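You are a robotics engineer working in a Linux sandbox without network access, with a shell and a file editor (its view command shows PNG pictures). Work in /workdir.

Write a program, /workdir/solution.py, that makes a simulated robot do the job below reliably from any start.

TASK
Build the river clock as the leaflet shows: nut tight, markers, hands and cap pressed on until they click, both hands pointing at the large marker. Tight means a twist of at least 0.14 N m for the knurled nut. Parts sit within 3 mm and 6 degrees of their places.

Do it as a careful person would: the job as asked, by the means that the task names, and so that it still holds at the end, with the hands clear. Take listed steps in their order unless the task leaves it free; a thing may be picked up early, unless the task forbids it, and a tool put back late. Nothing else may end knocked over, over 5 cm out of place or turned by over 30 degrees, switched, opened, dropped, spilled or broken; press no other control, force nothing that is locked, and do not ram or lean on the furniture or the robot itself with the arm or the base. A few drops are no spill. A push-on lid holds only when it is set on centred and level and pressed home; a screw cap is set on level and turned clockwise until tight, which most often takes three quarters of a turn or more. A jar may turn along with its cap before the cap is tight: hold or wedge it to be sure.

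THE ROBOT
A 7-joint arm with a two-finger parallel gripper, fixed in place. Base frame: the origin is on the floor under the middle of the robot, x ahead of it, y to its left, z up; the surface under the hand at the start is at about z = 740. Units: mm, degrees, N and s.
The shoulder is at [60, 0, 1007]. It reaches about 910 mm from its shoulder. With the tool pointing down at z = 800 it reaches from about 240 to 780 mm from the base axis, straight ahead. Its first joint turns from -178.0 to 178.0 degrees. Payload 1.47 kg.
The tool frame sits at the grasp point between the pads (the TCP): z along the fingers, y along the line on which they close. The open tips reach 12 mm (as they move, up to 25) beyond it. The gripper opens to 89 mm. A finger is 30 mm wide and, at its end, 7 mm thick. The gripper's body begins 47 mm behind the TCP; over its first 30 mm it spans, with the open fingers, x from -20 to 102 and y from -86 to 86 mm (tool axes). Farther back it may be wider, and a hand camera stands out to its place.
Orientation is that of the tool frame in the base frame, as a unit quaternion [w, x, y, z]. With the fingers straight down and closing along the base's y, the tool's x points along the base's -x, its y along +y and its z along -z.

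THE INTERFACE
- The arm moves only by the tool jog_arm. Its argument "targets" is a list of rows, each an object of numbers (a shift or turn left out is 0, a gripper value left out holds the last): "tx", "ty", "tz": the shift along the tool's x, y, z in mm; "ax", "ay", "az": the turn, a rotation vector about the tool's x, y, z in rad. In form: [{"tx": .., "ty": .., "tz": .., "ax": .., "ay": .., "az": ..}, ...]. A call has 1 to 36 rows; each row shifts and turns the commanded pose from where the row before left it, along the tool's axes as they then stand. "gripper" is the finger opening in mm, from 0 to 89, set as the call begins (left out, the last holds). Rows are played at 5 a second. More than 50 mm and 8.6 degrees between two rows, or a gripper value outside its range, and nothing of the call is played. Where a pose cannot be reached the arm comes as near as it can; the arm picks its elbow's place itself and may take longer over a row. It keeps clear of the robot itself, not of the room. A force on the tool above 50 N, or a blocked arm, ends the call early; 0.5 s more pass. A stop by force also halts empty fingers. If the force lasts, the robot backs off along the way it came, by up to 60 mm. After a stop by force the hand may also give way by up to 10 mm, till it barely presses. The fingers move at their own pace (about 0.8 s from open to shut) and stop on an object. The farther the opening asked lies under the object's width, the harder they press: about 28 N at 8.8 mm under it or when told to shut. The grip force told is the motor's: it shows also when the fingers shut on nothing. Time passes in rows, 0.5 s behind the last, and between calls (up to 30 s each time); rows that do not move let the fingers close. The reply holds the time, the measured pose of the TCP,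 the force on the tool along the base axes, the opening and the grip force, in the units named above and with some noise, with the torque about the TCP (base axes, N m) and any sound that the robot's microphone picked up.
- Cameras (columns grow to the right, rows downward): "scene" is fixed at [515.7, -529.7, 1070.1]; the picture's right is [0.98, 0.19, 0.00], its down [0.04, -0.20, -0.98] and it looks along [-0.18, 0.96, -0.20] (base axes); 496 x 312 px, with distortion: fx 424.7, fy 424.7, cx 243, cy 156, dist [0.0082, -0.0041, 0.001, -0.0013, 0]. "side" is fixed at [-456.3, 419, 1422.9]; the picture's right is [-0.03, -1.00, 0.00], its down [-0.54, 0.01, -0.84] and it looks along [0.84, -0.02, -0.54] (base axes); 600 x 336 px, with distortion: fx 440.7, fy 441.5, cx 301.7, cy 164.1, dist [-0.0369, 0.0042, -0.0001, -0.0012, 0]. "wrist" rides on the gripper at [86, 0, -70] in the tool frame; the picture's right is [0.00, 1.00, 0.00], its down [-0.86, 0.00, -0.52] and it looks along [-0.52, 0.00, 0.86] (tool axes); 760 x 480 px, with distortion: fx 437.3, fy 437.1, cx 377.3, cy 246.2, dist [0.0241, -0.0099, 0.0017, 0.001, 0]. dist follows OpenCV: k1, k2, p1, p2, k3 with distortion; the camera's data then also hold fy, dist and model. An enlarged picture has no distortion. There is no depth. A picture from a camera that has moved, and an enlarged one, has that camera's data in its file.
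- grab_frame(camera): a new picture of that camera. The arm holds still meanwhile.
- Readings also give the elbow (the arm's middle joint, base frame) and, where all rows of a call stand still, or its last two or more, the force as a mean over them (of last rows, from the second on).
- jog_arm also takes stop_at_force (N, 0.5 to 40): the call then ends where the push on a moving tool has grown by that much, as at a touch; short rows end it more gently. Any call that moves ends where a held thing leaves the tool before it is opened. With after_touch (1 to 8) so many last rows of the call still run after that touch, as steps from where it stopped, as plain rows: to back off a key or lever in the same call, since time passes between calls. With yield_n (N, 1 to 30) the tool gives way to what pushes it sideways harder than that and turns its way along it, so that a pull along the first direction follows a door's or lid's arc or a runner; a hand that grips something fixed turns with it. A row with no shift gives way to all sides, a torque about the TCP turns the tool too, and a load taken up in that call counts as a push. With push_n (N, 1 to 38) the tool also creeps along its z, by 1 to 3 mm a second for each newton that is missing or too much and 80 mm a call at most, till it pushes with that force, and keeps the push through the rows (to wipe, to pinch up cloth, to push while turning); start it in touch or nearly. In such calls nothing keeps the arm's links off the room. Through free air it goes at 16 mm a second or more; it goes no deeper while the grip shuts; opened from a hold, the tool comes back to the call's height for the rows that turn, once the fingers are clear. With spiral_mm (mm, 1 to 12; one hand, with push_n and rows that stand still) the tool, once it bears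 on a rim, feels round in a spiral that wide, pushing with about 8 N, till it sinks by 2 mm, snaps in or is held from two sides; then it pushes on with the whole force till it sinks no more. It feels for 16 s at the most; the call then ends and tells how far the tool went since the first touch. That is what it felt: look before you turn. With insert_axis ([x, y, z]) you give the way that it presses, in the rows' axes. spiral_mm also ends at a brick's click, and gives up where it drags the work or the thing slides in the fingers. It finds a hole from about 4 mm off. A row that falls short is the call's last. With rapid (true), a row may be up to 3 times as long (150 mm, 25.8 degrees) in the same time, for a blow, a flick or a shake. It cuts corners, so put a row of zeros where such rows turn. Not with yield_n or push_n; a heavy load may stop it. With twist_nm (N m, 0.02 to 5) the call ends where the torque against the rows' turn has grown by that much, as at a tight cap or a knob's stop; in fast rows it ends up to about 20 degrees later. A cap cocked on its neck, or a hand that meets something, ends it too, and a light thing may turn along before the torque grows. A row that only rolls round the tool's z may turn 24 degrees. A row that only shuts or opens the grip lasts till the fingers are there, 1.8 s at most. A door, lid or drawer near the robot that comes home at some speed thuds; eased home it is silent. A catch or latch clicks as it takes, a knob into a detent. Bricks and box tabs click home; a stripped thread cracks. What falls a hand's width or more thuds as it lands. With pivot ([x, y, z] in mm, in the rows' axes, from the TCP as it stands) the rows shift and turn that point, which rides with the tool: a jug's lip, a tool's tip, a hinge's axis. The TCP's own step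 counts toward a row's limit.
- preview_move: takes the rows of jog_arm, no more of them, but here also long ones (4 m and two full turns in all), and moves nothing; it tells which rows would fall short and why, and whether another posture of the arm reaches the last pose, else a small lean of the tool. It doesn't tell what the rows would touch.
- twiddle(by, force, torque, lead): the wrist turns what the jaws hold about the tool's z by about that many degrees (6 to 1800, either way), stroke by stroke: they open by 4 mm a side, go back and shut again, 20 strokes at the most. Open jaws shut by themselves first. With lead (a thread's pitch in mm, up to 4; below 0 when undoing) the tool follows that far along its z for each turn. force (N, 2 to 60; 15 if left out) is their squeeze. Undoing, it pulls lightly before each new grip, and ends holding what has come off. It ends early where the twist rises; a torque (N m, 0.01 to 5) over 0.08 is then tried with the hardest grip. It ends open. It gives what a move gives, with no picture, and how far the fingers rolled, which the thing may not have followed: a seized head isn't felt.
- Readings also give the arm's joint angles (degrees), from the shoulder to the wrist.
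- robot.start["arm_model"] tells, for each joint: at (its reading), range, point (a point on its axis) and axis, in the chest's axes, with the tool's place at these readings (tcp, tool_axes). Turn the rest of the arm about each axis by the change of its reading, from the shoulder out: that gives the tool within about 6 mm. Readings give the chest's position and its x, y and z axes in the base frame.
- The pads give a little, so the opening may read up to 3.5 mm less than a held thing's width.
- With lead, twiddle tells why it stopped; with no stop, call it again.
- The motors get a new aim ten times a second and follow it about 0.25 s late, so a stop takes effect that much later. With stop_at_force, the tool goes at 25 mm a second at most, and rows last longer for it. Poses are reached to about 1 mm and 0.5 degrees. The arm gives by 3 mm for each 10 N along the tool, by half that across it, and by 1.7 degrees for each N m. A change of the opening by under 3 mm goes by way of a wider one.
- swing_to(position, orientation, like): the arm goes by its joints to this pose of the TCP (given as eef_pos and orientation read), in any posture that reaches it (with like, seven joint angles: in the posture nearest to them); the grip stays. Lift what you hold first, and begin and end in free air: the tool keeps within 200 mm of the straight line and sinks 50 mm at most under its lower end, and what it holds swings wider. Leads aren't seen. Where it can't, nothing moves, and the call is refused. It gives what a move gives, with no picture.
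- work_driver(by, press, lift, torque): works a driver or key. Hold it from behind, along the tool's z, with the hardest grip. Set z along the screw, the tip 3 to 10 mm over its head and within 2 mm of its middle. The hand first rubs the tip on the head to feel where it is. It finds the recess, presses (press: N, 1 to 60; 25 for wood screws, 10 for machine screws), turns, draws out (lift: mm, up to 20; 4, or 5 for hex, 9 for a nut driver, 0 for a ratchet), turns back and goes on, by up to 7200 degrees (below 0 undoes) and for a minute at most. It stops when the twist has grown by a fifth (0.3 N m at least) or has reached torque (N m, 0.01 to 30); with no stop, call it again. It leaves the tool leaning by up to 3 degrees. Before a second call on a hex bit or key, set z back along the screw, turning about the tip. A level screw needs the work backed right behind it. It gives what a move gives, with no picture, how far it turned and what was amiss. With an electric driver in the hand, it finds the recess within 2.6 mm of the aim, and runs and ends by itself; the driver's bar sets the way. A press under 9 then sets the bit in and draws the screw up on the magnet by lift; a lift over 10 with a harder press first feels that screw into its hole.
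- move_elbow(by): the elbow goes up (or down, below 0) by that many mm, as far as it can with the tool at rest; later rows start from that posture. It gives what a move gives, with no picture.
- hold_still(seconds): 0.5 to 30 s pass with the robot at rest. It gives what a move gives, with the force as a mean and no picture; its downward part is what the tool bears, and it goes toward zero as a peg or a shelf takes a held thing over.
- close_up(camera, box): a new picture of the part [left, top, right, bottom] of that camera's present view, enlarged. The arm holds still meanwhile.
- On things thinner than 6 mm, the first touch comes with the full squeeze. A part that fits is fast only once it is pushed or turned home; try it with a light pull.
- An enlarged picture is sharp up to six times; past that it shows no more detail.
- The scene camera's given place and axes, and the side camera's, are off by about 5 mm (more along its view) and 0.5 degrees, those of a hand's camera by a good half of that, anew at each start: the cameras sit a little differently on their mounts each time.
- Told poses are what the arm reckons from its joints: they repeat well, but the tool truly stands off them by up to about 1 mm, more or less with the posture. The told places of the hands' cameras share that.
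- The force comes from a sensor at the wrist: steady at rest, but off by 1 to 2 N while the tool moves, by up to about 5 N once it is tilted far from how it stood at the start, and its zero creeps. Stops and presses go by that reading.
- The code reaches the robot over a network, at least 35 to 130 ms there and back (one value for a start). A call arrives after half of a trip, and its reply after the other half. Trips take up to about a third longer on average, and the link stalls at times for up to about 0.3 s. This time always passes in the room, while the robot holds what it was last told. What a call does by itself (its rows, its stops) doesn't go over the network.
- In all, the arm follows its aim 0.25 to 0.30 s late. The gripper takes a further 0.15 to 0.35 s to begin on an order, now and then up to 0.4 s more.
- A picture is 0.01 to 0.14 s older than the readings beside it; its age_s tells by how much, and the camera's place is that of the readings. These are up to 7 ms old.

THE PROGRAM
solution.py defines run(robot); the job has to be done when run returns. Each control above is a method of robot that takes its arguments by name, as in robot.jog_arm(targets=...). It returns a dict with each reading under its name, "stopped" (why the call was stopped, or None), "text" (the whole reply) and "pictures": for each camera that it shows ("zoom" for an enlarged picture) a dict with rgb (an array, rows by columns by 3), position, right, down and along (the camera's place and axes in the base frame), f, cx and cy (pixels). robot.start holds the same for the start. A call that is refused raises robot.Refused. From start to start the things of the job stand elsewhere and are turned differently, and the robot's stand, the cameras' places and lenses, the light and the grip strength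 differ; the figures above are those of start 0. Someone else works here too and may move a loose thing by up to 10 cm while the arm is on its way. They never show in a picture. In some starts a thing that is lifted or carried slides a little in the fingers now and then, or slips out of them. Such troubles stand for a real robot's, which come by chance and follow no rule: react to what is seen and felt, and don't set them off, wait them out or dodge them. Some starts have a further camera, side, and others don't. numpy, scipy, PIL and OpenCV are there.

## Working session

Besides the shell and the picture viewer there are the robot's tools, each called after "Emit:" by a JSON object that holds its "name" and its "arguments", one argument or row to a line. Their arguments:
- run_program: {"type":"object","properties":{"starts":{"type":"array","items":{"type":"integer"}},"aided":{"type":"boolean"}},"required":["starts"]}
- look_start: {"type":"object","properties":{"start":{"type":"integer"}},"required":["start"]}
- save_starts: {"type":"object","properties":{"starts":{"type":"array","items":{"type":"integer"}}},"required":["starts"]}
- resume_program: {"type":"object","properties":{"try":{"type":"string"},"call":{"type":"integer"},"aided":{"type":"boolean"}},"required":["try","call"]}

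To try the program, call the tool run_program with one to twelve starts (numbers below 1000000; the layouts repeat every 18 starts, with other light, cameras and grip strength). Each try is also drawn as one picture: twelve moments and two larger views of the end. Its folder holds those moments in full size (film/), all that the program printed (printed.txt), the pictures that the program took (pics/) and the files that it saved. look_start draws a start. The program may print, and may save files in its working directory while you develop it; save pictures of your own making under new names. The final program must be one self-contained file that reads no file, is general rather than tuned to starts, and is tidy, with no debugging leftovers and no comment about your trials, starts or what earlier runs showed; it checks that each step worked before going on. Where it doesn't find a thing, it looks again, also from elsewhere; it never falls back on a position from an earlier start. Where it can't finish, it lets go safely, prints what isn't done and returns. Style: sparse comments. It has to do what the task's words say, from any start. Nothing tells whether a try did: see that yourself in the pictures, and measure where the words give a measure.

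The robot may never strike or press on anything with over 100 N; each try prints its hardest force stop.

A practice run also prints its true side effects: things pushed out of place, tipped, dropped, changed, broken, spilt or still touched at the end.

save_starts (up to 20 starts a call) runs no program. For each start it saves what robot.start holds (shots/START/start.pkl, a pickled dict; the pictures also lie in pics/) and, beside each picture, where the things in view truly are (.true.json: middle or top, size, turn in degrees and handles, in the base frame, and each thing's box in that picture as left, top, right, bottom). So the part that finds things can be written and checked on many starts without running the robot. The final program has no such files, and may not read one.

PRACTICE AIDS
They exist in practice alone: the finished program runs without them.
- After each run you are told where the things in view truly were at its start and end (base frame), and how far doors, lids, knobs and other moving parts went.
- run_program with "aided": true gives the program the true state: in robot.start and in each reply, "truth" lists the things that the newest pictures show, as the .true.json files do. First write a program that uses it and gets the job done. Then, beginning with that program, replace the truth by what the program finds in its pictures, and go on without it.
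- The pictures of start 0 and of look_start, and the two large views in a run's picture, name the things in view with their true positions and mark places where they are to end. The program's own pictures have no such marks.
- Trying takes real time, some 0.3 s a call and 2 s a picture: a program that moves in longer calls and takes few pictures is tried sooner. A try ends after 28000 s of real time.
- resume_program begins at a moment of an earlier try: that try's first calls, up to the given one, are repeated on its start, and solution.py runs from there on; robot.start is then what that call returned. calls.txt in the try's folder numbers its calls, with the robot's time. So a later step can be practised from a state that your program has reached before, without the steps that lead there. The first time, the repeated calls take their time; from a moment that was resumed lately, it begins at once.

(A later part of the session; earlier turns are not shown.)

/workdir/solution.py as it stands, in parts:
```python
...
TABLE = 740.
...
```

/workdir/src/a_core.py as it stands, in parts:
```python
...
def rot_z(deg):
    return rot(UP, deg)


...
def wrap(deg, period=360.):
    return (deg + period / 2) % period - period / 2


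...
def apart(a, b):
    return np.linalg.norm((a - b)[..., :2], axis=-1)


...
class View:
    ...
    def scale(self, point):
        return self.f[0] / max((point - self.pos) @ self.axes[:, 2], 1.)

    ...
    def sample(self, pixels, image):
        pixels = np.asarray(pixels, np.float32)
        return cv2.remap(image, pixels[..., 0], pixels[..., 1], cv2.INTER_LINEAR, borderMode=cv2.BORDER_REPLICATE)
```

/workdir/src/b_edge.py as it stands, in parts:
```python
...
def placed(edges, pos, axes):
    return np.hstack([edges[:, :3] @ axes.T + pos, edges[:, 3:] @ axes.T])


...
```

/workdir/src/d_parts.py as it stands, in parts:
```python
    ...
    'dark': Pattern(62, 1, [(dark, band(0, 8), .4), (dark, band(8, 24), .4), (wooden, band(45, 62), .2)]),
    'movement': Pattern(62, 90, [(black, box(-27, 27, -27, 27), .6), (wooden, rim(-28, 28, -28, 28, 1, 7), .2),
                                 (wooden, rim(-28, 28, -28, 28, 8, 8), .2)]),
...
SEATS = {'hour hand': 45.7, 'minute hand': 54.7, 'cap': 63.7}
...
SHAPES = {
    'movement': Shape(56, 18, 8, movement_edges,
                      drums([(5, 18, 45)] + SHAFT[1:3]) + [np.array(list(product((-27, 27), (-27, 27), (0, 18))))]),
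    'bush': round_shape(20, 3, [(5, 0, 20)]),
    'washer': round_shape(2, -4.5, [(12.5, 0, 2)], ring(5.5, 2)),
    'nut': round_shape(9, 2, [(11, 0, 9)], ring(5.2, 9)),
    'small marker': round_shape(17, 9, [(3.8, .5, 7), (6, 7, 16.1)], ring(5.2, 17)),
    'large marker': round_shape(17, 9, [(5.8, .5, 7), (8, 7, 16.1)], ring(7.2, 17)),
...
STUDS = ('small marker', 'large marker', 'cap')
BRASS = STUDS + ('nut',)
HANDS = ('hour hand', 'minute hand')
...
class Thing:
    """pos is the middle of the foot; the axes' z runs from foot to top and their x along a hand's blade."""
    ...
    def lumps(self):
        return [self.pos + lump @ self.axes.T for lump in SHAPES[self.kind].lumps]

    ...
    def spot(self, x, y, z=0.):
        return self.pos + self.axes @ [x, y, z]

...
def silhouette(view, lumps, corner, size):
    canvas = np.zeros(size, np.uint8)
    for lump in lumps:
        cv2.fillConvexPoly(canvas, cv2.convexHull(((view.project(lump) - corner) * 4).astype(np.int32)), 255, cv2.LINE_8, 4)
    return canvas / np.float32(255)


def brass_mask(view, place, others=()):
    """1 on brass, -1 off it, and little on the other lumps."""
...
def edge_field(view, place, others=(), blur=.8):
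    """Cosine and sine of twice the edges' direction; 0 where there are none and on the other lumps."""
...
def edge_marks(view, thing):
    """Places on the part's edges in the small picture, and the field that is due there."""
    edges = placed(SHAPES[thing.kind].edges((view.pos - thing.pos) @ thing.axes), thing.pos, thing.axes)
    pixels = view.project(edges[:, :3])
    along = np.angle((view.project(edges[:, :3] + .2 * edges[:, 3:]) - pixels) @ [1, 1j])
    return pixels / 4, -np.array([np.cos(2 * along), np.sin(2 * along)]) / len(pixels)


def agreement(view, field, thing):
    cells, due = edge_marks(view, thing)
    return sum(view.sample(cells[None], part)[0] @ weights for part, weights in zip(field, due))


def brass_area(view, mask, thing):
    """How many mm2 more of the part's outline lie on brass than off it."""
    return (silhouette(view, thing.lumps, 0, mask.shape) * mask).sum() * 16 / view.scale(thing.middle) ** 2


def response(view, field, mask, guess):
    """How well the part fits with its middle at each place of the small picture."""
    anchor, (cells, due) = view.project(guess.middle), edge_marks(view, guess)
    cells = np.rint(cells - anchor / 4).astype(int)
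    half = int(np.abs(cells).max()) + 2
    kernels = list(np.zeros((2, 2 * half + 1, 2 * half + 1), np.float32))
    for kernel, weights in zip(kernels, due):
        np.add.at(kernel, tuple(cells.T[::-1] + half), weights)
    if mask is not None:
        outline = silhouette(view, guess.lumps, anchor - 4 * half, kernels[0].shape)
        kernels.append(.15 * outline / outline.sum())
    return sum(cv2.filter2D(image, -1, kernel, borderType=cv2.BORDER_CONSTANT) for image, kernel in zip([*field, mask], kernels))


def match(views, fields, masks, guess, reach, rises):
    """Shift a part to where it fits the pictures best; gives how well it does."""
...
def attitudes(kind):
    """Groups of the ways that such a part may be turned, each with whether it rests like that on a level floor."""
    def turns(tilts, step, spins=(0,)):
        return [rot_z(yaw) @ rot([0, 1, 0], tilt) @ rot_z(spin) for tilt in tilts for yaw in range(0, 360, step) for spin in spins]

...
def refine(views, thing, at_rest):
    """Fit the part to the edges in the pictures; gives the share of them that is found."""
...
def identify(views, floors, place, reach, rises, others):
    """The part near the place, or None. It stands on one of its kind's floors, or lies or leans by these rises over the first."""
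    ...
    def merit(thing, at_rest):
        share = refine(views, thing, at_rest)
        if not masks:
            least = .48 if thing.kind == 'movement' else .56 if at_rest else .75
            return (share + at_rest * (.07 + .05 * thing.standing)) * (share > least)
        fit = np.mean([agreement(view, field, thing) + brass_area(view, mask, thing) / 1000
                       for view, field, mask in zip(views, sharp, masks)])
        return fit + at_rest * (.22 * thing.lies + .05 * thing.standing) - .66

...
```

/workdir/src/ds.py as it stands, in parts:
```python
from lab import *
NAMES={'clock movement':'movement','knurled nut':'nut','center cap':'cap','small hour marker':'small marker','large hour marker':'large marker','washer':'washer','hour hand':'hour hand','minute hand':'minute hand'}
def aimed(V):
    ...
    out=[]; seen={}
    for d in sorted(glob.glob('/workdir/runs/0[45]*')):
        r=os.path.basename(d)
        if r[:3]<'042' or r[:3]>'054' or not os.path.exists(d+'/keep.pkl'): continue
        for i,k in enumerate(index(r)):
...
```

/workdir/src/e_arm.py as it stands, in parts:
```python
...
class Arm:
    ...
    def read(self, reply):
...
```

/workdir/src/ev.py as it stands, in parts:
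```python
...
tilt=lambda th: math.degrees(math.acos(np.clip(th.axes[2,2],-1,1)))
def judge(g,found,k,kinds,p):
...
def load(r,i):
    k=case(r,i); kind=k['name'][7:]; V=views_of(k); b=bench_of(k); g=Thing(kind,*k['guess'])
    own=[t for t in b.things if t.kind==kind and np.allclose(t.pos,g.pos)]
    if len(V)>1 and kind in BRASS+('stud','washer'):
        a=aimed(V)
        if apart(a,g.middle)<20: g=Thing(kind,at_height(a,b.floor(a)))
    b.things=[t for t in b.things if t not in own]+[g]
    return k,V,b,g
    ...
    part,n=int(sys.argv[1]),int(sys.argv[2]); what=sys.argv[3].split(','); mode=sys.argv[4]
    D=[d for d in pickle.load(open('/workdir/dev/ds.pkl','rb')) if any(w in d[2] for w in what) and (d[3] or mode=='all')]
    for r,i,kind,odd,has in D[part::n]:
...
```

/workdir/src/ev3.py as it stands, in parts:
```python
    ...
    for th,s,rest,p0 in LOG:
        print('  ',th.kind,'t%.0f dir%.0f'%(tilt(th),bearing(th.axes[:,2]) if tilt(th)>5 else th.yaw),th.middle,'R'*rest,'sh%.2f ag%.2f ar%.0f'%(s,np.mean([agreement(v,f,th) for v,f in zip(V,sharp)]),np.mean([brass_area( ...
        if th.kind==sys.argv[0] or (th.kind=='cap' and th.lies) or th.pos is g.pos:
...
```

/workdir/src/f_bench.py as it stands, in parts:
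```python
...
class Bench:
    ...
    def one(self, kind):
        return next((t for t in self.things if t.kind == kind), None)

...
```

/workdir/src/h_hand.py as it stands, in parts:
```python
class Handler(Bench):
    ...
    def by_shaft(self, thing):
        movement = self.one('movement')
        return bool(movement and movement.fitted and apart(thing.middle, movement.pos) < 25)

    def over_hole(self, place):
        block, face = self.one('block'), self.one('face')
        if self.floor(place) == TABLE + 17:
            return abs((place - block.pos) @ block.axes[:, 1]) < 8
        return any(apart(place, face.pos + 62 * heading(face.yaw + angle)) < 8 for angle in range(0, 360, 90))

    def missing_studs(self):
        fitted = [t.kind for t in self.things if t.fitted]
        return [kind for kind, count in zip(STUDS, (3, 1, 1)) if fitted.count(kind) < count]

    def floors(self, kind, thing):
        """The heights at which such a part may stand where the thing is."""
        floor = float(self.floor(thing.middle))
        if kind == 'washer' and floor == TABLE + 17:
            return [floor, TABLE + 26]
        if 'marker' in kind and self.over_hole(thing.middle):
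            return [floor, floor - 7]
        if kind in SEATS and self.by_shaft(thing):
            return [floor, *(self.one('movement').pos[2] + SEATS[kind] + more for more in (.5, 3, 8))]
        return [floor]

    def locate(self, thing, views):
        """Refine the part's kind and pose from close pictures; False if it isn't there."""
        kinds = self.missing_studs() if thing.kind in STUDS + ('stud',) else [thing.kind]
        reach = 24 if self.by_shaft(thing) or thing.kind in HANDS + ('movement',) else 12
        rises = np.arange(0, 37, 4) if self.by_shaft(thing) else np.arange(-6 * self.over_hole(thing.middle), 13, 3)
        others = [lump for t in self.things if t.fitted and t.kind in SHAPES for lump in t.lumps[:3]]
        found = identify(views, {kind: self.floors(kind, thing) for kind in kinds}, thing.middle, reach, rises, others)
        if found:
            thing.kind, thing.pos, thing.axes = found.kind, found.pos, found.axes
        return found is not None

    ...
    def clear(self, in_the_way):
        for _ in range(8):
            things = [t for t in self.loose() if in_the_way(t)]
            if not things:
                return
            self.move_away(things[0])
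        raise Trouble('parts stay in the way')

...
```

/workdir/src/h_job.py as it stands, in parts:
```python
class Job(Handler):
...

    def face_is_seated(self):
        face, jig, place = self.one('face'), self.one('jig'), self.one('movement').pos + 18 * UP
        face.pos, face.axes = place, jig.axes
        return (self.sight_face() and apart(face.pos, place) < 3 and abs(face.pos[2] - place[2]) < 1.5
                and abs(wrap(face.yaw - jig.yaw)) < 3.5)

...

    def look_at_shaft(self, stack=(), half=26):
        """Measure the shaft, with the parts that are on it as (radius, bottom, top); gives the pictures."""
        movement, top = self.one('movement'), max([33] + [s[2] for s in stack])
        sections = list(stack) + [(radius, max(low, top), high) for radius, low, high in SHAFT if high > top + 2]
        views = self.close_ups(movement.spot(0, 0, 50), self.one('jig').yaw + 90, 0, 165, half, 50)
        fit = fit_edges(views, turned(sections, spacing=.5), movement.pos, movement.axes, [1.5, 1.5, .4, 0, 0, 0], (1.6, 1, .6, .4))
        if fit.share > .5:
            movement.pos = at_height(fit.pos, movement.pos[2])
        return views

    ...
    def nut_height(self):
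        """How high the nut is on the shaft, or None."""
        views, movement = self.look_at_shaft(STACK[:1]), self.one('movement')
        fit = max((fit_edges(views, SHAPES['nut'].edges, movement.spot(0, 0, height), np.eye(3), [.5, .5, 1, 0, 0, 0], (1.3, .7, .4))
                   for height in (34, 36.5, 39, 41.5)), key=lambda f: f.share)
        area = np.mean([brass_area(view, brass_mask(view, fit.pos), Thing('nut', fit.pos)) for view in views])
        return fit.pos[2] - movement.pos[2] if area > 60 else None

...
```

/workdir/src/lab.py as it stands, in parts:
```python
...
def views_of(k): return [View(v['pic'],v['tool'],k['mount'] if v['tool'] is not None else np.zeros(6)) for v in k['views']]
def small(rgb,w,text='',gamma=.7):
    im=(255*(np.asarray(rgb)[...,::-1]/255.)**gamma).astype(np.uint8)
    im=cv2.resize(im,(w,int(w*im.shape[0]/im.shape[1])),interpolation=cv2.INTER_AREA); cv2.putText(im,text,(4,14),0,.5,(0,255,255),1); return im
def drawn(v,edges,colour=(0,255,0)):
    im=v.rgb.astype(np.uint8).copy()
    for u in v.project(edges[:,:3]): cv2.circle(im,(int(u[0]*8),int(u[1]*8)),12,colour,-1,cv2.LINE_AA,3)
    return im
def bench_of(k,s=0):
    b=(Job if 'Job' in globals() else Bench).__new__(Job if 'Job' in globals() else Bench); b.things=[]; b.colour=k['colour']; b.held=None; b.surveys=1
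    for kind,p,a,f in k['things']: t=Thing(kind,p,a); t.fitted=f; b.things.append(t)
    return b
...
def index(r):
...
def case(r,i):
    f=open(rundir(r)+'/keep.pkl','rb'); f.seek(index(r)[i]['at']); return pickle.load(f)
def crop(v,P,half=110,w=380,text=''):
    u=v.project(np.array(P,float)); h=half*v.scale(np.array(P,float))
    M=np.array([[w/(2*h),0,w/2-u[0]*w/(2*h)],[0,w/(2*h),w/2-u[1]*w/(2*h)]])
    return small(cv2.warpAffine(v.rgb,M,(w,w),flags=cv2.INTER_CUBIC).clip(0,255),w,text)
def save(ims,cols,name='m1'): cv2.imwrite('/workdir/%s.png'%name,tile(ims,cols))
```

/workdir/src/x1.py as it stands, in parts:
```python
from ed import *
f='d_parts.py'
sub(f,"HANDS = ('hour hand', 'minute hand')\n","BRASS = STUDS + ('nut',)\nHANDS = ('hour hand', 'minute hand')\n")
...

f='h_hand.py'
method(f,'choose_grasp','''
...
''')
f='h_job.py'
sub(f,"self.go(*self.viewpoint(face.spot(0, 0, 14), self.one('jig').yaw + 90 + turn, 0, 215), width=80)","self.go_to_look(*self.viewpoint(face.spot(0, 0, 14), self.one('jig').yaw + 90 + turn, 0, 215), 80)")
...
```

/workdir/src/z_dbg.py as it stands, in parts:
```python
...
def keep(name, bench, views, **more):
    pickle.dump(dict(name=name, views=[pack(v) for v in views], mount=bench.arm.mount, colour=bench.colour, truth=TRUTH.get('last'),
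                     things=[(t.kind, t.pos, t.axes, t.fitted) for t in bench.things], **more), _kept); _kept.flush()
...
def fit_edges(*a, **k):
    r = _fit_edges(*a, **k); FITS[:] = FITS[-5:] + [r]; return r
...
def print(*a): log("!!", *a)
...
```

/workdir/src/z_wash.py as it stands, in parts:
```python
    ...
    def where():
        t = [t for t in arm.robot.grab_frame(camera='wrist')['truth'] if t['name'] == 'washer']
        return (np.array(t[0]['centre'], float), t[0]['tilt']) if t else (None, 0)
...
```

```bash
cd /workdir/src; cat c_map.py; cat g_face.py | head -70
```

```text
def tip_reach(width):
    return math.sqrt(55. ** 2 - (width / 2 - 9) ** 2) - 30.


def clear_of_fingers(view):
    mask = np.ones(view.rgb.shape[:2], np.uint8)
    pos, axes, width = view.tool
    for side in (-1, 1):
        for thickness, start in ((8, 1), (15, -10), (22, -36)):
            corners = np.array([(x, side * (width / 2 + y), tip_reach(width) + z)
                                for x in (-15.5, 15.5) for y in (-1, thickness) for z in (start, -60)])
            cv2.fillConvexPoly(mask, cv2.convexHull(view.project(pos + corners @ axes.T).astype(np.int32)), 0)
    return cv2.erode(mask, np.ones((7, 7), np.uint8)).astype(np.float32)


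def bench_colour(view):
    """Logarithm of the commonest warm colour in the picture."""
    logs = np.log(cv2.GaussianBlur(view.rgb, (0, 0), 1.5)[::4, ::4].reshape(-1, 3) + 4)
    logs = logs[logs[:, 0] - logs[:, 2] >= min(.3, np.percentile(logs[:, 0] - logs[:, 2], 90))]
    colour = np.median(logs, 0)
    for _ in range(4):
        off = logs - colour
        off = np.abs(off - .7 * off.mean(1, keepdims=True)).max(1)
        colour = np.median(logs[off <= max(.09, off.min())], 0)
    if colour[0] > math.log(252):
        colour[0] = max(colour[0], colour[1] + .28)
    return colour


def tints(view, colour):
    """Brightness, green over red and blue over green against the bench, and what is burnt out."""
    rgb = cv2.GaussianBlur(view.rgb, (0, 0), .8)
    (r, g, b), burnt = np.moveaxis(np.log(rgb + 4) - colour.astype(np.float32), 2, 0), ramp(rgb, 244, 252)
    # A burnt-out channel is taken to be as strong as it would be on wood.
    g = g + burnt[..., 1] * np.maximum(b - .07 - g, 0)
    r = r + burnt[..., 0] * np.maximum(g - .11 * ramp(g, .15, .35) - r, 0)
    return np.dstack([(r + g + b) / 3, g - r, b - g, burnt[..., 2]])


def light(t):
    return t[..., 0]


def bench(t):
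    return ramp(np.hypot(t[..., 1], .6 * t[..., 2]), .08, .04)


def pale(t):
    return ramp(t[..., 1], .025, .06) * ramp(t[..., 2], .3, .2) * ramp(t[..., 0], .03, .22)


def walnut(t):
    return ramp(t[..., 2] - t[..., 1], .08, .13) * ramp(t[..., 1], .15, .08)


def grey(t):
    return ramp(t[..., 1], .1, .18) * ramp(t[..., 2], .1, .22) * ramp(t[..., 2], .75, .55)


def black(t):
    return grey(t) * ramp(t[..., 0], .25, .05)


def dark(t):
    return np.maximum(black(t), ramp(t[..., 0], -.3, -.6))


def white(t):
    return np.max([grey(t) * ramp(t[..., 0], 0., .25), ramp(t[..., 0], .55, .7), t[..., 3]], 0)


def red(t):
    return ramp(t[..., 1], -.14, -.25)


def blue(t):
    return ramp(t[..., 1] + t[..., 2], .8, 1.05) * ramp(t[..., 1], .35, .55)


def brass(t):
    return ramp(t[..., 2], -.1, -.3)


def shiny(t):
    return np.maximum(brass(t), ramp(t[..., 1], .14, .22) * ramp(t[..., 0], .2, .4))


def wooden(t):
    return np.maximum(bench(t), pale(t)) * (1 - shiny(t))


def box(x0, x1, y0, y1):
    return lambda x, y: (x >= x0) & (x <= x1) & (y >= y0) & (y <= y1)


def band(inner, outer, centres=((0., 0.),)):
    return lambda x, y: np.any([np.abs(np.hypot(x - c[0], y - c[1]) - (inner + outer) / 2) <= (outer - inner) / 2 for c in centres], 0)


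def rim(x0, x1, y0, y1, gap, width):
    return lambda x, y: (box(x0 - gap - width, x1 + gap + width, y0 - gap - width, y1 + gap + width)(x, y)
                         & ~box(x0 - gap, x1 + gap, y0 - gap, y1 + gap)(x, y))


def grid(centre, half, step, z):
    x, y = np.meshgrid(*[np.arange(-half, half + step / 2, step)] * 2)
    return np.dstack([x + centre[0], y + centre[1], np.full_like(x, z, float)])


Pattern = namedtuple('Pattern', 'size period terms')


class Survey:
    """Pictures of the bench, laid onto level planes to search them for patterns of (colour, region, weight) terms."""

    def __init__(self, views, colour=None):
        self.views = views
        self.tints = [tints(v, bench_colour(v) if colour is None else colour) for v in views]
        self.clear = [clear_of_fingers(v) for v in views]

    def shares(self, colours, points):
        """How much of each colour the points show, trusting steep views most."""
        total, sums = 1e-9, [0] * len(colours)
        for view, tint, clear in zip(self.views, self.tints, self.clear):
            pixels = view.project(points)
            weight = (view.sample(pixels, clear) > .99) * view.inside(pixels, 1) * unit(view.pos - points)[..., 2] ** 6
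            sample = view.sample(pixels, tint)
            total, sums = total + weight, [s + colour(sample) * weight for s, colour in zip(sums, colours)]
        return [(s / total).astype(np.float32) for s in sums]

    def bench_top(self, points):
        """Which points of a grid lie within the outline of the largest wooden area."""
        areas = ndimage.label(ndimage.minimum_filter(self.shares([wooden], points)[0] > .4, 3))[0]
        cells = np.argwhere(areas == np.bincount(areas[areas > 0], minlength=1).argmax())[:, ::-1].astype(np.int32)
        return cv2.fillConvexPoly(np.zeros(areas.shape, np.uint8), cv2.convexHull(cells), 1) > 0

    def scores(self, pattern, points, yaws):
        step = points[0, 1, 0] - points[0, 0, 0]
        colours = list(dict.fromkeys(term[0] for term in pattern.terms))
        shares = self.shares(colours, points)
        x, y = np.meshgrid(*[np.arange(-round(pattern.size / step), round(pattern.size / step) + 1) * step] * 2)
        best, turn = np.full(points.shape[:2], -9.), np.zeros(points.shape[:2])
        for yaw in yaws:
            c, s, _ = heading(yaw)
            score = 0
            for share, colour in zip(shares, colours):
                masks = [(region(c * x + s * y, c * y - s * x), weight) for kind, region, weight in pattern.terms if kind is colour]
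                kernel = sum(mask * weight / max(mask.sum(), 1) for mask, weight in masks).astype(np.float32)
                score = score + cv2.filter2D(share, -1, kernel, borderType=cv2.BORDER_CONSTANT)
            best, turn = np.maximum(best, score), np.where(score > best, yaw, turn)
        return best, turn

    def near(self, pattern, centre, reach, step, yaws):
        """Score, place and yaw of the best match within reach of centre."""
        points = grid(centre, pattern.size + reach, step, centre[2])
        score, yaw = self.scores(pattern, points, yaws)
        at = np.unravel_index(np.argmax(np.where(apart(points, centre) <= reach, score, -9)), score.shape)
        return float(score[at]), points[at], float(yaw[at])

    def find(self, pattern, centre, reach, step):
        turn = min(pattern.period, math.degrees(1.5 * step / pattern.size))
        _, pos, yaw = self.near(pattern, centre, reach, step, np.arange(0, pattern.period, turn))
        return self.near(pattern, pos, 2.5 * step, step / 3, yaw + turn * np.linspace(-1, 1, 9))

    def peaks(self, pattern, points, allowed, least, spacing, most):
        """Scores and places of a round pattern, best first."""
        score, found = np.where(allowed, self.scores(pattern, points, [0])[0], -9), []
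        while score.max() > least and len(found) < most:
            found.append((score.max(), points[np.unravel_index(score.argmax(), score.shape)]))
            score[apart(points, found[-1][1]) < spacing] = -9
        return found


class Pinch:
    """A hold on the face's rim from the side; angle is round the face, and the fingers point a little past its middle."""

    def __init__(self, angle, side):
        self.angle, self.side, self.out = angle, side, heading(angle)
        aside = 12 * side * heading(angle - 90)
        self.edge = aside + self.out * min(84., (74 + aside[1]) / max(-self.out[1], .1))
        self.hold = self.pose(np.zeros(3), np.eye(3))

    def pose(self, pos, axes, dip=0., width=14., back=0., gap=0.):
        """Tool pose with the lower pad under the rim of a face at that pose."""
        tool = axes @ sideways(self.angle + 180, dip, self.side)
        up = tool[:, 1] * self.side
        return pos + axes @ (self.edge + back * self.out) + up * (width / 2 - gap) + tool[:, 2] * (21 - tip_reach(width)), tool

    def carrying(self, pos, axes):
        return pos + axes @ self.hold[0], axes @ self.hold[1]

    def tipped(self, face, tilt, slide):
        """The face's pose when this side is raised: it pivots on the far edge of its rest and slides away."""
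        edge = self.edge @ rot_z(REST_TURN)
        normal, reach = (heading(0), 48) if abs(edge[0]) / 48 > abs(edge[1]) / 60 else (heading(90), 60)
        away = face.axes @ rot_z(REST_TURN) @ normal * -np.sign(normal @ edge)
        pivot, turn = face.pos + UP + reach * away, rot(np.cross(UP, away), tilt)
        return pivot + turn @ (-reach * away - face.axes @ self.out * slide), turn @ face.axes

    def picking(self, face):
        """Poses to come down, slide under the rim, lift it, close in, and raise the face."""
        def lifted(tilt, dip, width, **more):
            return self.pose(*self.tipped(face, tilt, tilt), dip - tilt, width, **more)

        before, tool = lifted(0, 32, 36, back=40, gap=2)
        last = lifted(12, 14.5, 22)
        return ([(before + 130 * UP, tool), (before + 25 * UP, tool)], [(before, tool), lifted(0, 32, 36, gap=2)],
                [lifted(tilt, 32 - 2 * tilt, 36) for tilt in (0, 2, 4, 6, 8)], [last],
                [(last[0] + 20 * UP, last[1]), self.pose(at_height(face.pos, 845), face.axes, back=-12)])

    def placing(self, shaft, axes):
        """Poses to thread the face on, tilted so that the knuckles stay high, and to slip out from under it."""
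        over, *thread = [self.carrying(shaft + height * UP, axes @ rot(np.cross(self.out, UP), tilt))
                         for height, tilt in ((76, 0), (60, 6), (50, 9), (42.5, 9))]
        yaw = bearing(over[1][:, 2])
        return [over], thread, [(thread[-1][0] + rise * UP - back * heading(yaw), sideways(yaw, dip, self.side))
                                for rise, dip, back in ((1, 14, 15), (-2, 17, 25), (3, 17, 40), (95, 17, 46))]


def rim_gradients(views, angles, slopes):
    """Changes of tone along and across the rim, on a fan of rays in the plane of the pinch; later views take over."""
    rays = np.stack(np.broadcast_arrays(np.sin(angles)[:, None], slopes, np.cos(angles)[:, None]), -1) @ views[0].tool[1].T
    gradients = np.zeros((2, *rays.shape), np.float32)
    for view in views:
        pixels = view.project(view.pos + 100 * rays)
        seen = view.inside(pixels, 4)
        gradients[:, seen] = np.array(np.gradient(view.sample(pixels, view.tone), axis=(0, 1)))[:, seen]
    return gradients


def sight_rim(views, pos, axes):
    """The pose of a pinched face near the given one, from how thick its rim looks, the river's shores and the flat's corners."""
    tool, angles, slopes = views[0].tool[1], np.arange(-1.04, -.02, .0008), np.arange(-.12, .12, .0005)
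    along, across = rim_gradients(views, angles, slopes)

    def strength(gradient, size):
        return np.linalg.norm(ndimage.uniform_filter1d(gradient, size, axis=0), axis=-1) ** .5

    left, marks, right = (strength(along[:, np.abs(slopes - s) < .015].mean(1), 3) for s in (-.1, 0, .1))
    x, z, turn = (a.ravel() for a in np.meshgrid(np.arange(-9, 7, .4), np.arange(-6, 15, .4), np.arange(-10, 10.1, .4)))
    # Places in the plane are complex numbers: the tool's z and x, from the camera.
```

```bash
cd /workdir/src; for i in $(seq 114); do pgrep -f ev.py >/dev/null || break; sleep 5; done; cat e0.txt e1.txt | cut -d' ' -f1 | sort | uniq -c; cat e0.txt e1.txt | grep -v '^ok\|^non' | sort -k2,3 | sed 's/_start/\//' | head -30
```

```text
     21 non
    211 ok
```

```bash
cd /workdir/src; cat > ev4.py <<'EOF'
from ev import *
for d in sorted(glob.glob('/workdir/runs/0[45]*')):
    r=os.path.basename(d)
    if r[:3]<'044' or r[:3]>'054' or not os.path.exists(d+'/keep.pkl'): continue
    out=[]
    for i,k in enumerate(index(r)):
        kinds=[t[0] for t in k['things'] if t[3]]
        if k['name']!='look_at_shaft' or 'washer' not in kinds or 'small marker' in kinds or not k['truth']: continue
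        k=case(r,i); views=views_of(k); movement=bench_of(k).one('movement')
        fit = max((fit_edges(views, SHAPES['nut'].edges, movement.spot(0, 0, height), np.eye(3), [.5, .5, 1, 0, 0, 0], (1.3, .7, .4)) for height in (34, 36.5, 39, 41.5)), key=lambda f: f.share)
        n=Thing('nut',fit.pos)
        area=np.mean([brass_area(v,brass_mask(v,fit.pos),n) for v in views]); ag=np.mean([agreement(v,edge_field(v,fit.pos,(),.25),n) for v in views])
        on=any(t['name']=='knurled nut' and apart(np.array(t['centre']),movement.pos)<4 for t in k['truth'])
        out.append('%s%.0f/%.2f'%('+ ' if on else '- ',area,ag))
    print(r[4:],*out,sep='  ',flush=True)
EOF
for i in $(seq 100); do pgrep -f ev.py >/dev/null || break; sleep 5; done; cat e0.txt e1.txt | cut -d' ' -f1 | sort | uniq -c; cat e0.txt e1.txt | grep -v '^ok\|^non' | sort -k2,3 | sed 's/_start/\//' | head -30
```

```text
      1 FP
      1 MISS
     62 non
    352 ok
MISS 052/187 101 ('large h', 90, 749.0) | False 4s
FP 052/187 176 [] | large m t88 z737.7 5s
```

```bash
cd /workdir/src; export OMP_NUM_THREADS=1 OPENBLAS_NUM_THREADS=1; nohup python3 ev.py 0 1 washer,hand,movement odd > e2.txt 2>&1 & cd /workdir/src; python3 ev4.py; for i in $(seq 80); do pgrep -f ev.py >/dev/null || break; sleep 5; done; cat e2.txt | cut -d' ' -f1 | sort | uniq -c; grep -v '^ok\|^non' e2.txt | sed 's/_start/\//' | head -30; grep 'hour ha.*798' e2.txt | head -20
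```

```text
start163  - -135/-0.03  + 222/0.51
start166  - -42/0.18  + 167/0.48
start170  - -129/-0.04  + 191/0.50
start171  - -72/0.16  + 176/0.50
start176  - -92/0.13  + 209/0.51
start177  - -136/-0.02  + 208/0.49
start171
start171  - -112/0.02  - -121/0.02  + 160/0.38
start176  - -71/0.08  + 212/0.46
start164  - -71/0.06  + 164/0.43
start165  - -20/0.15  + 175/0.35
start167  - -125/0.00  + 216/0.49
start168  - -116/0.02  + 169/0.48
start169  - -97/0.07  + 195/0.50
start172  - -65/0.10  + 184/0.45
start173  - -108/0.04  + 177/0.38
start174  - -36/0.19  + 177/0.45
start175  - -64/0.16  + 189/0.52
start179  - -70/0.09  + 214/0.45
start180  - -80/0.11  + 195/0.46
start181  - -119/0.06  + 184/0.51
start184  - -64/0.08  + 208/0.51
start188  - -113/-0.02  + 217/0.51
start189  - -139/-0.01  + 199/0.38
start195  - -80/0.08  + 195/0.42
start167
start168
start179
start181
start168
start181
start182
start185
start187  - -84/0.07  - -79/0.07  - -82/0.05  - -88/0.07
start190
start204  - -67/0.14  + 199/0.52
start205  - -32/0.18  + 195/0.49
start207  - -127/-0.00  + 212/0.47
      1 FP
      9 MISS
      1 TILT
      9 non
     55 ok
MISS 043/1 5 ('clock m', 8, 752.0) | False 12s
TILT 052/182 22 ('washer', 0, 784.0) | washer t7 z781.5 1s
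MISS 052/185 166 ('hour ha', 0, 798.0) | False 14s
MISS 052/185 170 ('hour ha', 0, 798.0) | False 14s
MISS 052/185 177 ('hour ha', 0, 798.0) | False 12s
MISS 052/185 180 ('hour ha', 0, 798.0) | False 14s
MISS 052/190 80 ('hour ha', 0, 798.0) | False 14s
FP 052/190 82 ('hour ha', 0, 798.0) | hour ha t0 z799.7 14s
MISS 052/190 84 ('hour ha', 0, 798.0) | False 11s
MISS 052/190 90 ('hour ha', 0, 798.0) | False 14s
MISS 052/190 92 ('hour ha', 0, 798.0) | False 14s
ok 052_start185 164 ('hour ha', 0, 798.0) | hour ha t0 z798.8 14s
MISS 052_start185 166 ('hour ha', 0, 798.0) | False 14s
MISS 052_start185 170 ('hour ha', 0, 798.0) | False 14s
ok 052_start185 174 ('hour ha', 0, 798.0) | hour ha t0 z798.9 14s
MISS 052_start185 177 ('hour ha', 0, 798.0) | False 12s
MISS 052_start185 180 ('hour ha', 0, 798.0) | False 14s
ok 052_start185 184 ('hour ha', 0, 798.0) | hour ha t0 z799.1 14s
MISS 052_start190 80 ('hour ha', 0, 798.0) | False 14s
FP 052_start190 82 ('hour ha', 0, 798.0) | hour ha t0 z799.7 14s
MISS 052_start190 84 ('hour ha', 0, 798.0) | False 11s
MISS 052_start190 90 ('hour ha', 0, 798.0) | False 14s
MISS 052_start190 92 ('hour ha', 0, 798.0) | False 14s
```

```bash
cd /workdir/src; python3 - <<'EOF'
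from ev import *
G=identify.__globals__; _r=G['refine']; LOG=[]
def rf(views,thing,at_rest):
    s=_r(views,thing,at_rest); LOG.append((thing,s,at_rest)); return s
G['refine']=rf
ims=[]
for a in ('052/185/166','052/190/80','052/190/82','052/190/90','052/190/94','043/1/5'):
    r,s,i=a.split('/'); k,V,b,g=load(r+'_start'+s,int(i)); p=g.middle; LOG.clear(); m=b.one('movement'); d=apart(p,m.pos); f=b.locate(g,V)
    print(a,f,'from shaft %.0f'%d,[(t['name'],t['centre'],t['yaw']) for t in k['truth'] if NAMES.get(t['name'])==g.kind],m.pos)
    sharp=[edge_field(v,p,(),.25) for v in V]
    for th,s,rest in sorted(LOG,key=lambda l:-l[1])[:3]:
        print('  t%.0f yaw%.0f'%(tilt(th),th.yaw),th.pos,'R'*rest,'sh%.2f ag%.2f'%(s,np.mean([agreement(v,f,th) for v,f in zip(V,sharp)])))
    th=max(LOG,key=lambda l:l[1])[0]
    for v in V:
        im=drawn(v,placed(SHAPES[th.kind].edges((v.pos-th.pos)@th.axes),th.pos,th.axes)); h=im.shape[0]; x=(im.shape[1]-h)//2
        ims.append(small(im[:,x:x+h],300,a))
save(ims[:12],4)
EOF
```

```text
052/185/166 False from shaft 25 [('hour hand', [391.0, 427.0, 803.0], -64.0)] [378.6 420.7 751.7]
  t78 yaw-54 [423.2 435.6 806.1]  sh0.41 ag0.25
  t0 yaw-67 [418.7 430.4 805.4] R sh0.36 ag0.33
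  t156 yaw-69 [420.6 430.3 812.9]  sh0.34 ag0.28
052/190/80 False from shaft 24 [('hour hand', [528.0, 363.0, 803.0], -32.0)] [519.6 350.6 751.5]
  t87 yaw-21 [557.3 361.4 792.5]  sh0.51 ag0.38
  t0 yaw-50 [543.8 356.  797.5] R sh0.44 ag0.24
  t30 yaw130 [511.  385.4 827.2]  sh0.42 ag0.21
052/190/82 True from shaft 0 [('hour hand', [528.0, 363.0, 803.0], -32.0)] [519.6 350.6 751.5]
  t0 yaw-24 [519.6 350.2 799.7] R sh0.65 ag0.55
  t0 yaw-26 [519.5 350.2 799.8] R sh0.65 ag0.55
  t44 yaw-142 [539.  374.9 842.7]  sh0.53 ag0.26
052/190/90 False from shaft 24 [('hour hand', [528.0, 363.0, 803.0], -32.0)] [519.7 350.3 751.5]
  t81 yaw159 [510.2 369.4 794.2]  sh0.43 ag0.32
  t96 yaw151 [510.2 370.  806.7]  sh0.41 ag0.27
  t0 yaw-50 [544.  356.2 797.6] R sh0.40 ag0.23
052/190/94 True from shaft 19 [('hour hand', [528.0, 363.0, 803.0], -32.0)] [519.7 350.3 751.5]
  t89 yaw146 [559.5 332.9 832.6]  sh0.66 ag0.21
  t0 yaw-27 [515.7 339.7 806.1] R sh0.60 ag0.21
  t22 yaw-14 [515.5 336.4 812.7]  sh0.59 ag0.18
043/1/5 False from shaft 1 [('clock movement', [378.0, 333.0, 791.0], 46.0)] [379.2 329.  756.6]
  t10 yaw138 [381.  328.9 760.9]  sh0.42 ag0.34
  t13 yaw45 [374.5 331.5 770.2]  sh0.39 ag0.24
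  t105 yaw-53 [396.4 315.2 789.4]  sh0.38 ag0.20
```

View /workdir/m1.png

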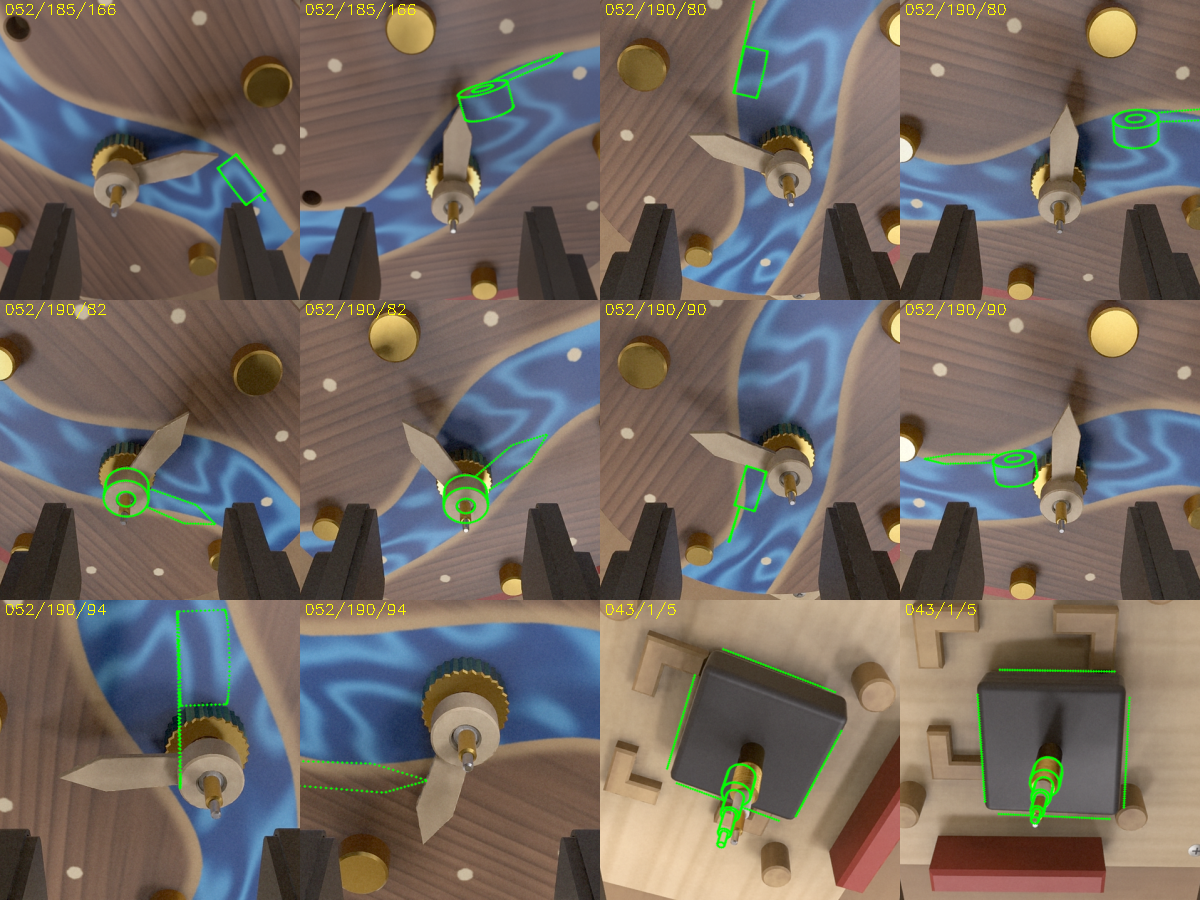

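```bash
cd /workdir/src; python3 - <<'EOF'
s=open('d_parts.py').read()
a=s.index("def agreement("); b=s.index("def response(")
s=s[:a]+'''def agreement(views, fields, thing):
    """How well the part's edges run along those of the pictures, up to 1."""
    marks = [edge_marks(view, thing) for view in views]
    return sum(view.sample(cells[None], part)[0] @ weights
               for view, field, (cells, due) in zip(views, fields, marks) for part, weights in zip(field, due)) / len(views)


def brass_area(views, masks, thing):
    """How many mm2 more of the part's outline lie on brass than off it."""
    return np.mean([(silhouette(view, thing.lumps, 0, mask.shape) * mask).sum() * 16 / view.scale(thing.middle) ** 2
                    for view, mask in zip(views, masks)])


'''+s[b:]
s=s.replace("""        fit = np.mean([agreement(view, field, thing) + brass_area(view, mask, thing) / 1000
                       for view, field, mask in zip(views, sharp, masks)])
""","""        fit = agreement(views, sharp, thing) + brass_area(views, masks, thing) / 1000
""")
s+='''

def threaded(views, kind, seat):
    """The part, if it sits on the shaft at its seat or a little over it."""
    fields, sharp = ([edge_field(view, seat, blur=blur) for view in views] for blur in (.55, .25))
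    guesses = [Thing(kind, seat, axes) for axes in attitudes(kind)[0][0]]
    thing = max(guesses, key=lambda guess: match(views, fields, [], guess, 1., np.arange(0, 9.)))
    refine(views, thing, True)
    return thing if agreement(views, sharp, thing) > .55 else None
'''
open('d_parts.py','w').write(s)
s=open('h_job.py').read()
s=s.replace("np.mean([brass_area(view, brass_mask(view, fit.pos), Thing('nut', fit.pos)) for view in views])","brass_area(views, [brass_mask(view, fit.pos) for view in views], Thing('nut', fit.pos))")
open('h_job.py','w').write(s)
s=open('h_hand.py').read()
a=s.index("    def floors("); b=s.index("        if found:")
s=s[:a]+'''    def floors(self, kind, place):
        """The heights at which such a part may stand there."""
        floor = float(self.floor(place))
        if kind == 'washer' and floor == TABLE + 17:
            return [floor, TABLE + 26]
        return [floor, floor - 7] if 'marker' in kind and self.over_hole(place) else [floor]

    def locate(self, thing, views):
        """Refine the part's kind and pose from close pictures; False if it isn't there."""
        kinds, place = self.missing_studs() if thing.kind in STUDS + ('stud',) else [thing.kind], thing.middle
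        reach = 24 if self.by_shaft(thing) or thing.kind in HANDS + ('movement',) else 12
        rises = np.arange(0, 37, 4) if self.by_shaft(thing) else np.arange(-6 * self.over_hole(place), 13, 3)
        others = [lump for t in self.things if t.fitted and t.kind in SHAPES for lump in t.lumps[:3]]
        found = None
        if self.by_shaft(thing) and thing.kind in SEATS:
            found = threaded(views, thing.kind, self.one('movement').spot(0, 0, SEATS[thing.kind]))
        found = found or identify(views, {kind: self.floors(kind, place) for kind in kinds}, place, reach, rises, others)
'''+s[b:]
open('h_hand.py','w').write(s)
EOF
cat > ev5.py <<'EOF'
from ev import *
G=identify.__globals__; _r=G['refine']; LOG=[]
def rf(views,thing,at_rest):
    s=_r(views,thing,at_rest); LOG.append((thing,s,at_rest)); return s
G['refine']=rf
part=int(sys.argv[1])
D=[d for n,d in enumerate(pickle.load(open('/workdir/dev/ds.pkl','rb'))) if d[2] not in BRASS+('stud',) and (d[3] or n%2==0)]
for r,i,kind,odd,has in D[part::2]:
    k,V,b,g=load(r,i); p=g.middle; LOG.clear(); f=b.locate(g,V); res,t=judge(g,f,k,[kind],p)
    sharp=[edge_field(v,p,(),.25) for v in V]; C=[(judge(th,True,k,[kind],p)[0]=='ok',agreement(V,sharp,th),s,rest,th.pos is g.pos) for th,s,rest in LOG]
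    fm=lambda c:'ag%.2f sh%.2f%s'%(c[1],c[2],'R'*c[3]) if c else '-'
    print(res,r.replace('_start','/'),i,kind.split()[0],t and t['tilt'],'| picked',fm(max([c for c in C if c[4]],default=None)),'| true',fm(max([c for c in C if c[0]],default=None)),'| false',fm(max([c for c in C if not c[0]],default=None)),flush=True)
EOF
export OMP_NUM_THREADS=1 OPENBLAS_NUM_THREADS=1
nohup python3 ev5.py 0 > e0.txt 2>&1 &
nohup python3 ev5.py 1 > e1.txt 2>&1 &
sleep 2; for i in $(seq 112); do pgrep -f ev5.py >/dev/null || break; sleep 5; done; cat e0.txt e1.txt | cut -d' ' -f1 | sort | uniq -c
```

```text
      4 MISS
      1 TILT
     11 non
    149 ok
```

```bash
cd /workdir/src; for i in $(seq 112); do pgrep -f ev5.py >/dev/null || break; sleep 5; done; cat e0.txt e1.txt | grep -v '^ok' | sort -k2,3 | cut -c1-130; python3 - <<'EOF'
import re,collections,numpy as np
T=collections.defaultdict(list)
for l in open('e0.txt').readlines()+open('e1.txt').readlines():
    w=l.split()
    if w[0]=='ok':
        m=re.search(r'picked ag(\S+) sh(\S\S\S\S)(R?)',l); T[w[3],m[3]].append(float(m[1]))
for k,v in sorted(T.items()): print(k,len(v),np.sort(v)[:6],np.median(v))
EOF
```

```text
non 043/1 23 washer None | picked - | true - | false ag0.33 sh0.58
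MISS 043/1 5 movement 8 | picked - | true ag0.34 sh0.42 | false ag0.25 sh0.35
non 050/168 2 movement None | picked - | true - | false ag0.26 sh0.37
non 050/179 2 movement None | picked - | true - | false ag0.14 sh0.28
non 052/182 17 washer None | picked - | true - | false ag0.24 sh0.38
TILT 052/182 22 washer 0 | picked ag0.81 sh0.76 | true ag0.84 sh0.60R | false ag0.81 sh0.76
non 052/185 16 washer None | picked - | true - | false ag0.26 sh0.43
MISS 052/185 177 hour 0 | picked - | true - | false ag0.29 sh0.39
non 052/185 18 washer None | picked - | true - | false ag0.29 sh0.43
non 052/185 20 washer None | picked - | true - | false ag0.49 sh0.35
non 052/185 21 washer None | picked - | true - | false ag0.29 sh0.47
non 052/185 33 washer None | picked - | true - | false ag0.48 sh0.37
non 052/190 103 hour None | picked - | true - | false ag0.25 sh0.60
MISS 052/190 82 hour 0 | picked - | true - | false ag0.55 sh0.61R
MISS 052/190 84 hour 0 | picked - | true - | false ag0.31 sh0.60
non 054/204 43 hour None | picked - | true - | false ag0.27 sh0.35
('hour', 'R') 42 [0.62 0.62 0.63 0.63 0.63 0.63] 0.74
('minute', '') 3 [0.62 0.62 0.62] 0.62
('minute', 'R') 30 [0.71 0.73 0.73 0.73 0.73 0.73] 0.75
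('movement', '') 4 [0.51 0.57 0.58 0.6 ] 0.575
('movement', 'R') 26 [0.57 0.57 0.57 0.58 0.59 0.59] 0.61
('washer', '') 8 [0.67 0.7  0.71 0.72 0.72 0.73] 0.72
('washer', 'R') 36 [0.37 0.39 0.65 0.69 0.7  0.7 ] 0.73
```

```bash
cd /workdir/src; grep -h 'picked ag0.3' e0.txt e1.txt; python3 - <<'EOF'
from ev import *
k,V,b,g=load('052_start190',82); seat=b.one('movement').spot(0,0,45.7)
fields=[edge_field(v,seat,blur=.55) for v in V]; sharp=[edge_field(v,seat,blur=.25) for v in V]
ims=[]
for yaw in (-25,50,55,58,60,65,150):
    t=Thing('hour hand',seat,rot_z(yaw)); s=match(V,fields,[],t,1.,np.arange(0,9.)); p=t.pos.copy(); sh=refine(V,t,True); print(yaw,'%.2f'%s,p-seat,t.pos-seat,'%.1f sh%.2f ag%.2f'%(t.yaw,sh,agreement(V,sharp,t)))
    if yaw==58:
        for v,f in zip(V,fields):
            ims.append(crop(v,t.spot(12,0,0),32,380)); im=drawn(v,placed(SHAPES[t.kind].edges((v.pos-t.pos)@t.axes),t.pos,t.axes)); v.rgb=im.astype(np.float32); ims.append(crop(v,t.spot(12,0,0),32,380))
save(ims,4)
EOF
```

```text
ok 052/190 23 washer 0 | picked ag0.39 sh0.75R | true ag0.39 sh0.75R | false ag0.33 sh0.77
ok 052/190 20 washer 0 | picked ag0.37 sh0.78R | true ag0.37 sh0.78R | false ag0.36 sh0.78
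-25 0.48 [-0.1 -0.3  3. ] [-0.  -0.4  2.6] -25.2 sh0.62 ag0.55
50 0.35 [-0.1 -0.3  3. ] [-0.1 -0.4  2.6] 50.9 sh0.64 ag0.40
55 0.45 [-0.4 -0.3  3. ] [-0.1 -0.4  2.6] 57.7 sh0.79 ag0.61
58 0.50 [-0.1 -0.3  3. ] [-0.1 -0.4  2.6] 57.7 sh0.78 ag0.61
60 0.46 [ 0.5 -0.3  3. ] [-0.1 -0.4  2.6] 57.7 sh0.78 ag0.61
65 0.32 [-0.1 -0.3  3. ] [-0.1 -0.4  2.6] 62.4 sh0.63 ag0.39
150 0.39 [-0.1 -0.3  3. ] [-0.1 -0.3  2.6] 151.1 sh0.62 ag0.45
```

View /workdir/m1.png

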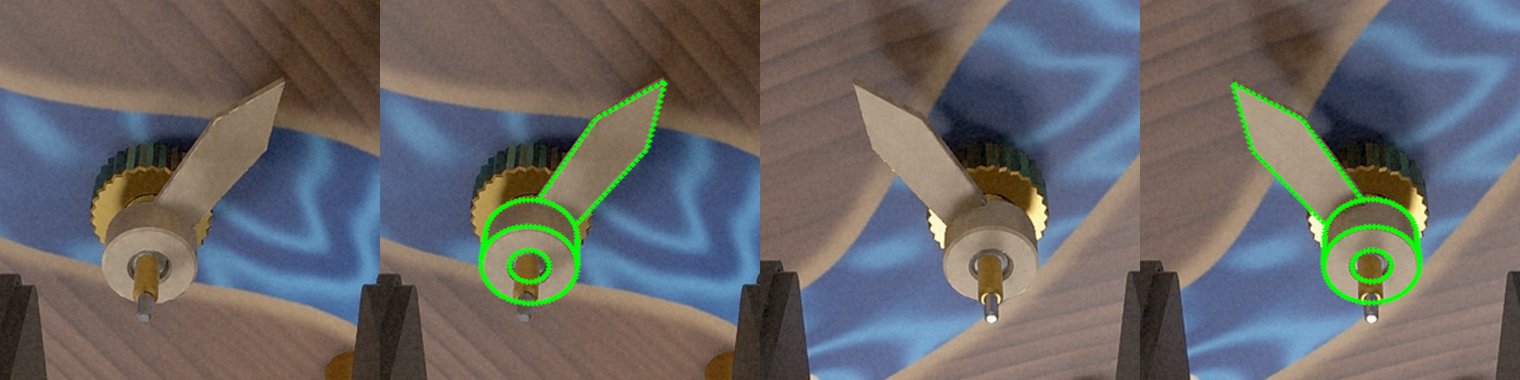

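```bash
cd /workdir/src; cat > ev6.py <<'EOF'
from ev import *
part=int(sys.argv[1])
for d in sorted(glob.glob('/workdir/runs/0[45]*'))[part::2]:
    r=os.path.basename(d)
    if r[:3]<'044' or r[:3]>'054' or not os.path.exists(d+'/keep.pkl'): continue
    out=[]
    for i,k in enumerate(index(r)):
        if k['name']!='is_seated' or not k['truth'] or k['things'][-1][0] not in HANDS: continue
        k=case(r,i); V=views_of(k); b=bench_of(k); h=b.things[-1]; T=[t for t in k['truth'] if t['name']==h.kind]
        if not T: continue
        F=[edge_field(v,h.pos) for v in V]; turns=np.arange(-90,91,2)
        S=np.array([match(V,F,[],Thing(h.kind,h.pos,h.axes@rot_z(t)),1.,[0]) for t in turns]); near=np.abs(wrap(h.yaw+turns-T[0]['yaw']-90))<10
        sh=[fit_edges(V,SHAPES[h.kind].edges,h.pos,h.axes@rot_z(turns[np.where(m,S,-9).argmax()]),[2,2,2,0,0,3]).share for m in (near,~near)]
        out.append('%s %.2f/%.2f sh %.2f/%.2f'%(h.kind[0],S[near].max(),S[~near].max(),*sh))
    if out: print(r[9:],*out,sep='   ',flush=True)
EOF
export OMP_NUM_THREADS=1 OPENBLAS_NUM_THREADS=1; (python3 ev6.py 0 > e0.txt 2>&1 & python3 ev6.py 1 > e1.txt 2>&1; wait); cat e0.txt e1.txt
```

```text
166   h 0.43/0.39 sh 0.73/0.56   m 0.49/0.41 sh 0.88/0.61
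171   h 0.45/0.38 sh 0.78/0.63   m 0.50/0.41 sh 0.73/0.53
177   h 0.46/0.42 sh 0.79/0.62   m 0.48/0.45 sh 0.78/0.51
171   h 0.46/0.40 sh 0.76/0.61   m 0.49/0.41 sh 0.77/0.57
164   h 0.43/0.38 sh 0.84/0.64   m 0.49/0.41 sh 0.83/0.59
167   h 0.43/0.37 sh 0.74/0.59   m 0.48/0.40 sh 0.80/0.56
169   h 0.43/0.38 sh 0.82/0.63   m 0.47/0.39 sh 0.87/0.59
173   h 0.45/0.39 sh 0.77/0.59   m 0.48/0.39 sh 0.80/0.52
175   h 0.46/0.41 sh 0.73/0.55   m 0.53/0.41 sh 0.74/0.47
180   h 0.44/0.37 sh 0.76/0.58   m 0.51/0.41 sh 0.83/0.53
184   h 0.45/0.42 sh 0.83/0.59   m 0.50/0.41 sh 0.86/0.59
189   h 0.43/0.38 sh 0.85/0.66   m 0.49/0.40 sh 0.88/0.65
182   h 0.45/0.38 sh 0.82/0.61   m 0.48/0.38 sh 0.79/0.49
187   h 0.43/0.34 sh 0.76/0.54   m 0.49/0.37 sh 0.82/0.51
204   h 0.45/0.39 sh 0.81/0.61   m 0.50/0.40 sh 0.81/0.51
207   h 0.42/0.36 sh 0.81/0.64   m 0.48/0.39 sh 0.87/0.62
163   h 0.46/0.39 sh 0.75/0.60   m 0.49/0.40 sh 0.74/0.50
170   h 0.41/0.36 sh 0.77/0.59   m 0.48/0.40 sh 0.78/0.55
176   h 0.47/0.43 sh 0.82/0.61   m 0.48/0.44 sh 0.87/0.54
176   h 0.44/0.39 sh 0.83/0.62   m 0.50/0.46 sh 0.87/0.55   m 0.50/0.47 sh 0.84/0.57
165   h 0.45/0.39 sh 0.78/0.62   m 0.48/0.40 sh 0.76/0.55
168   h 0.43/0.37 sh 0.83/0.61   m 0.48/0.40 sh 0.87/0.60
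172   h 0.45/0.42 sh 0.66/0.47   m 0.50/0.41 sh 0.79/0.50
174   h 0.44/0.37 sh 0.76/0.61   m 0.51/0.40 sh 0.84/0.60
179   h 0.43/0.40 sh 0.86/0.66   m 0.48/0.41 sh 0.84/0.65
181   h 0.45/0.42 sh 0.78/0.60   m 0.51/0.42 sh 0.84/0.54
188   h 0.44/0.37 sh 0.75/0.56   m 0.49/0.41 sh 0.80/0.52
195   h 0.43/0.37 sh 0.77/0.61   m 0.49/0.41 sh 0.80/0.54
185   m 0.50/0.41 sh 0.79/0.49
190   m 0.47/0.39 sh 0.81/0.63
205   h 0.42/0.37 sh 0.81/0.61   m 0.49/0.41 sh 0.84/0.57
```

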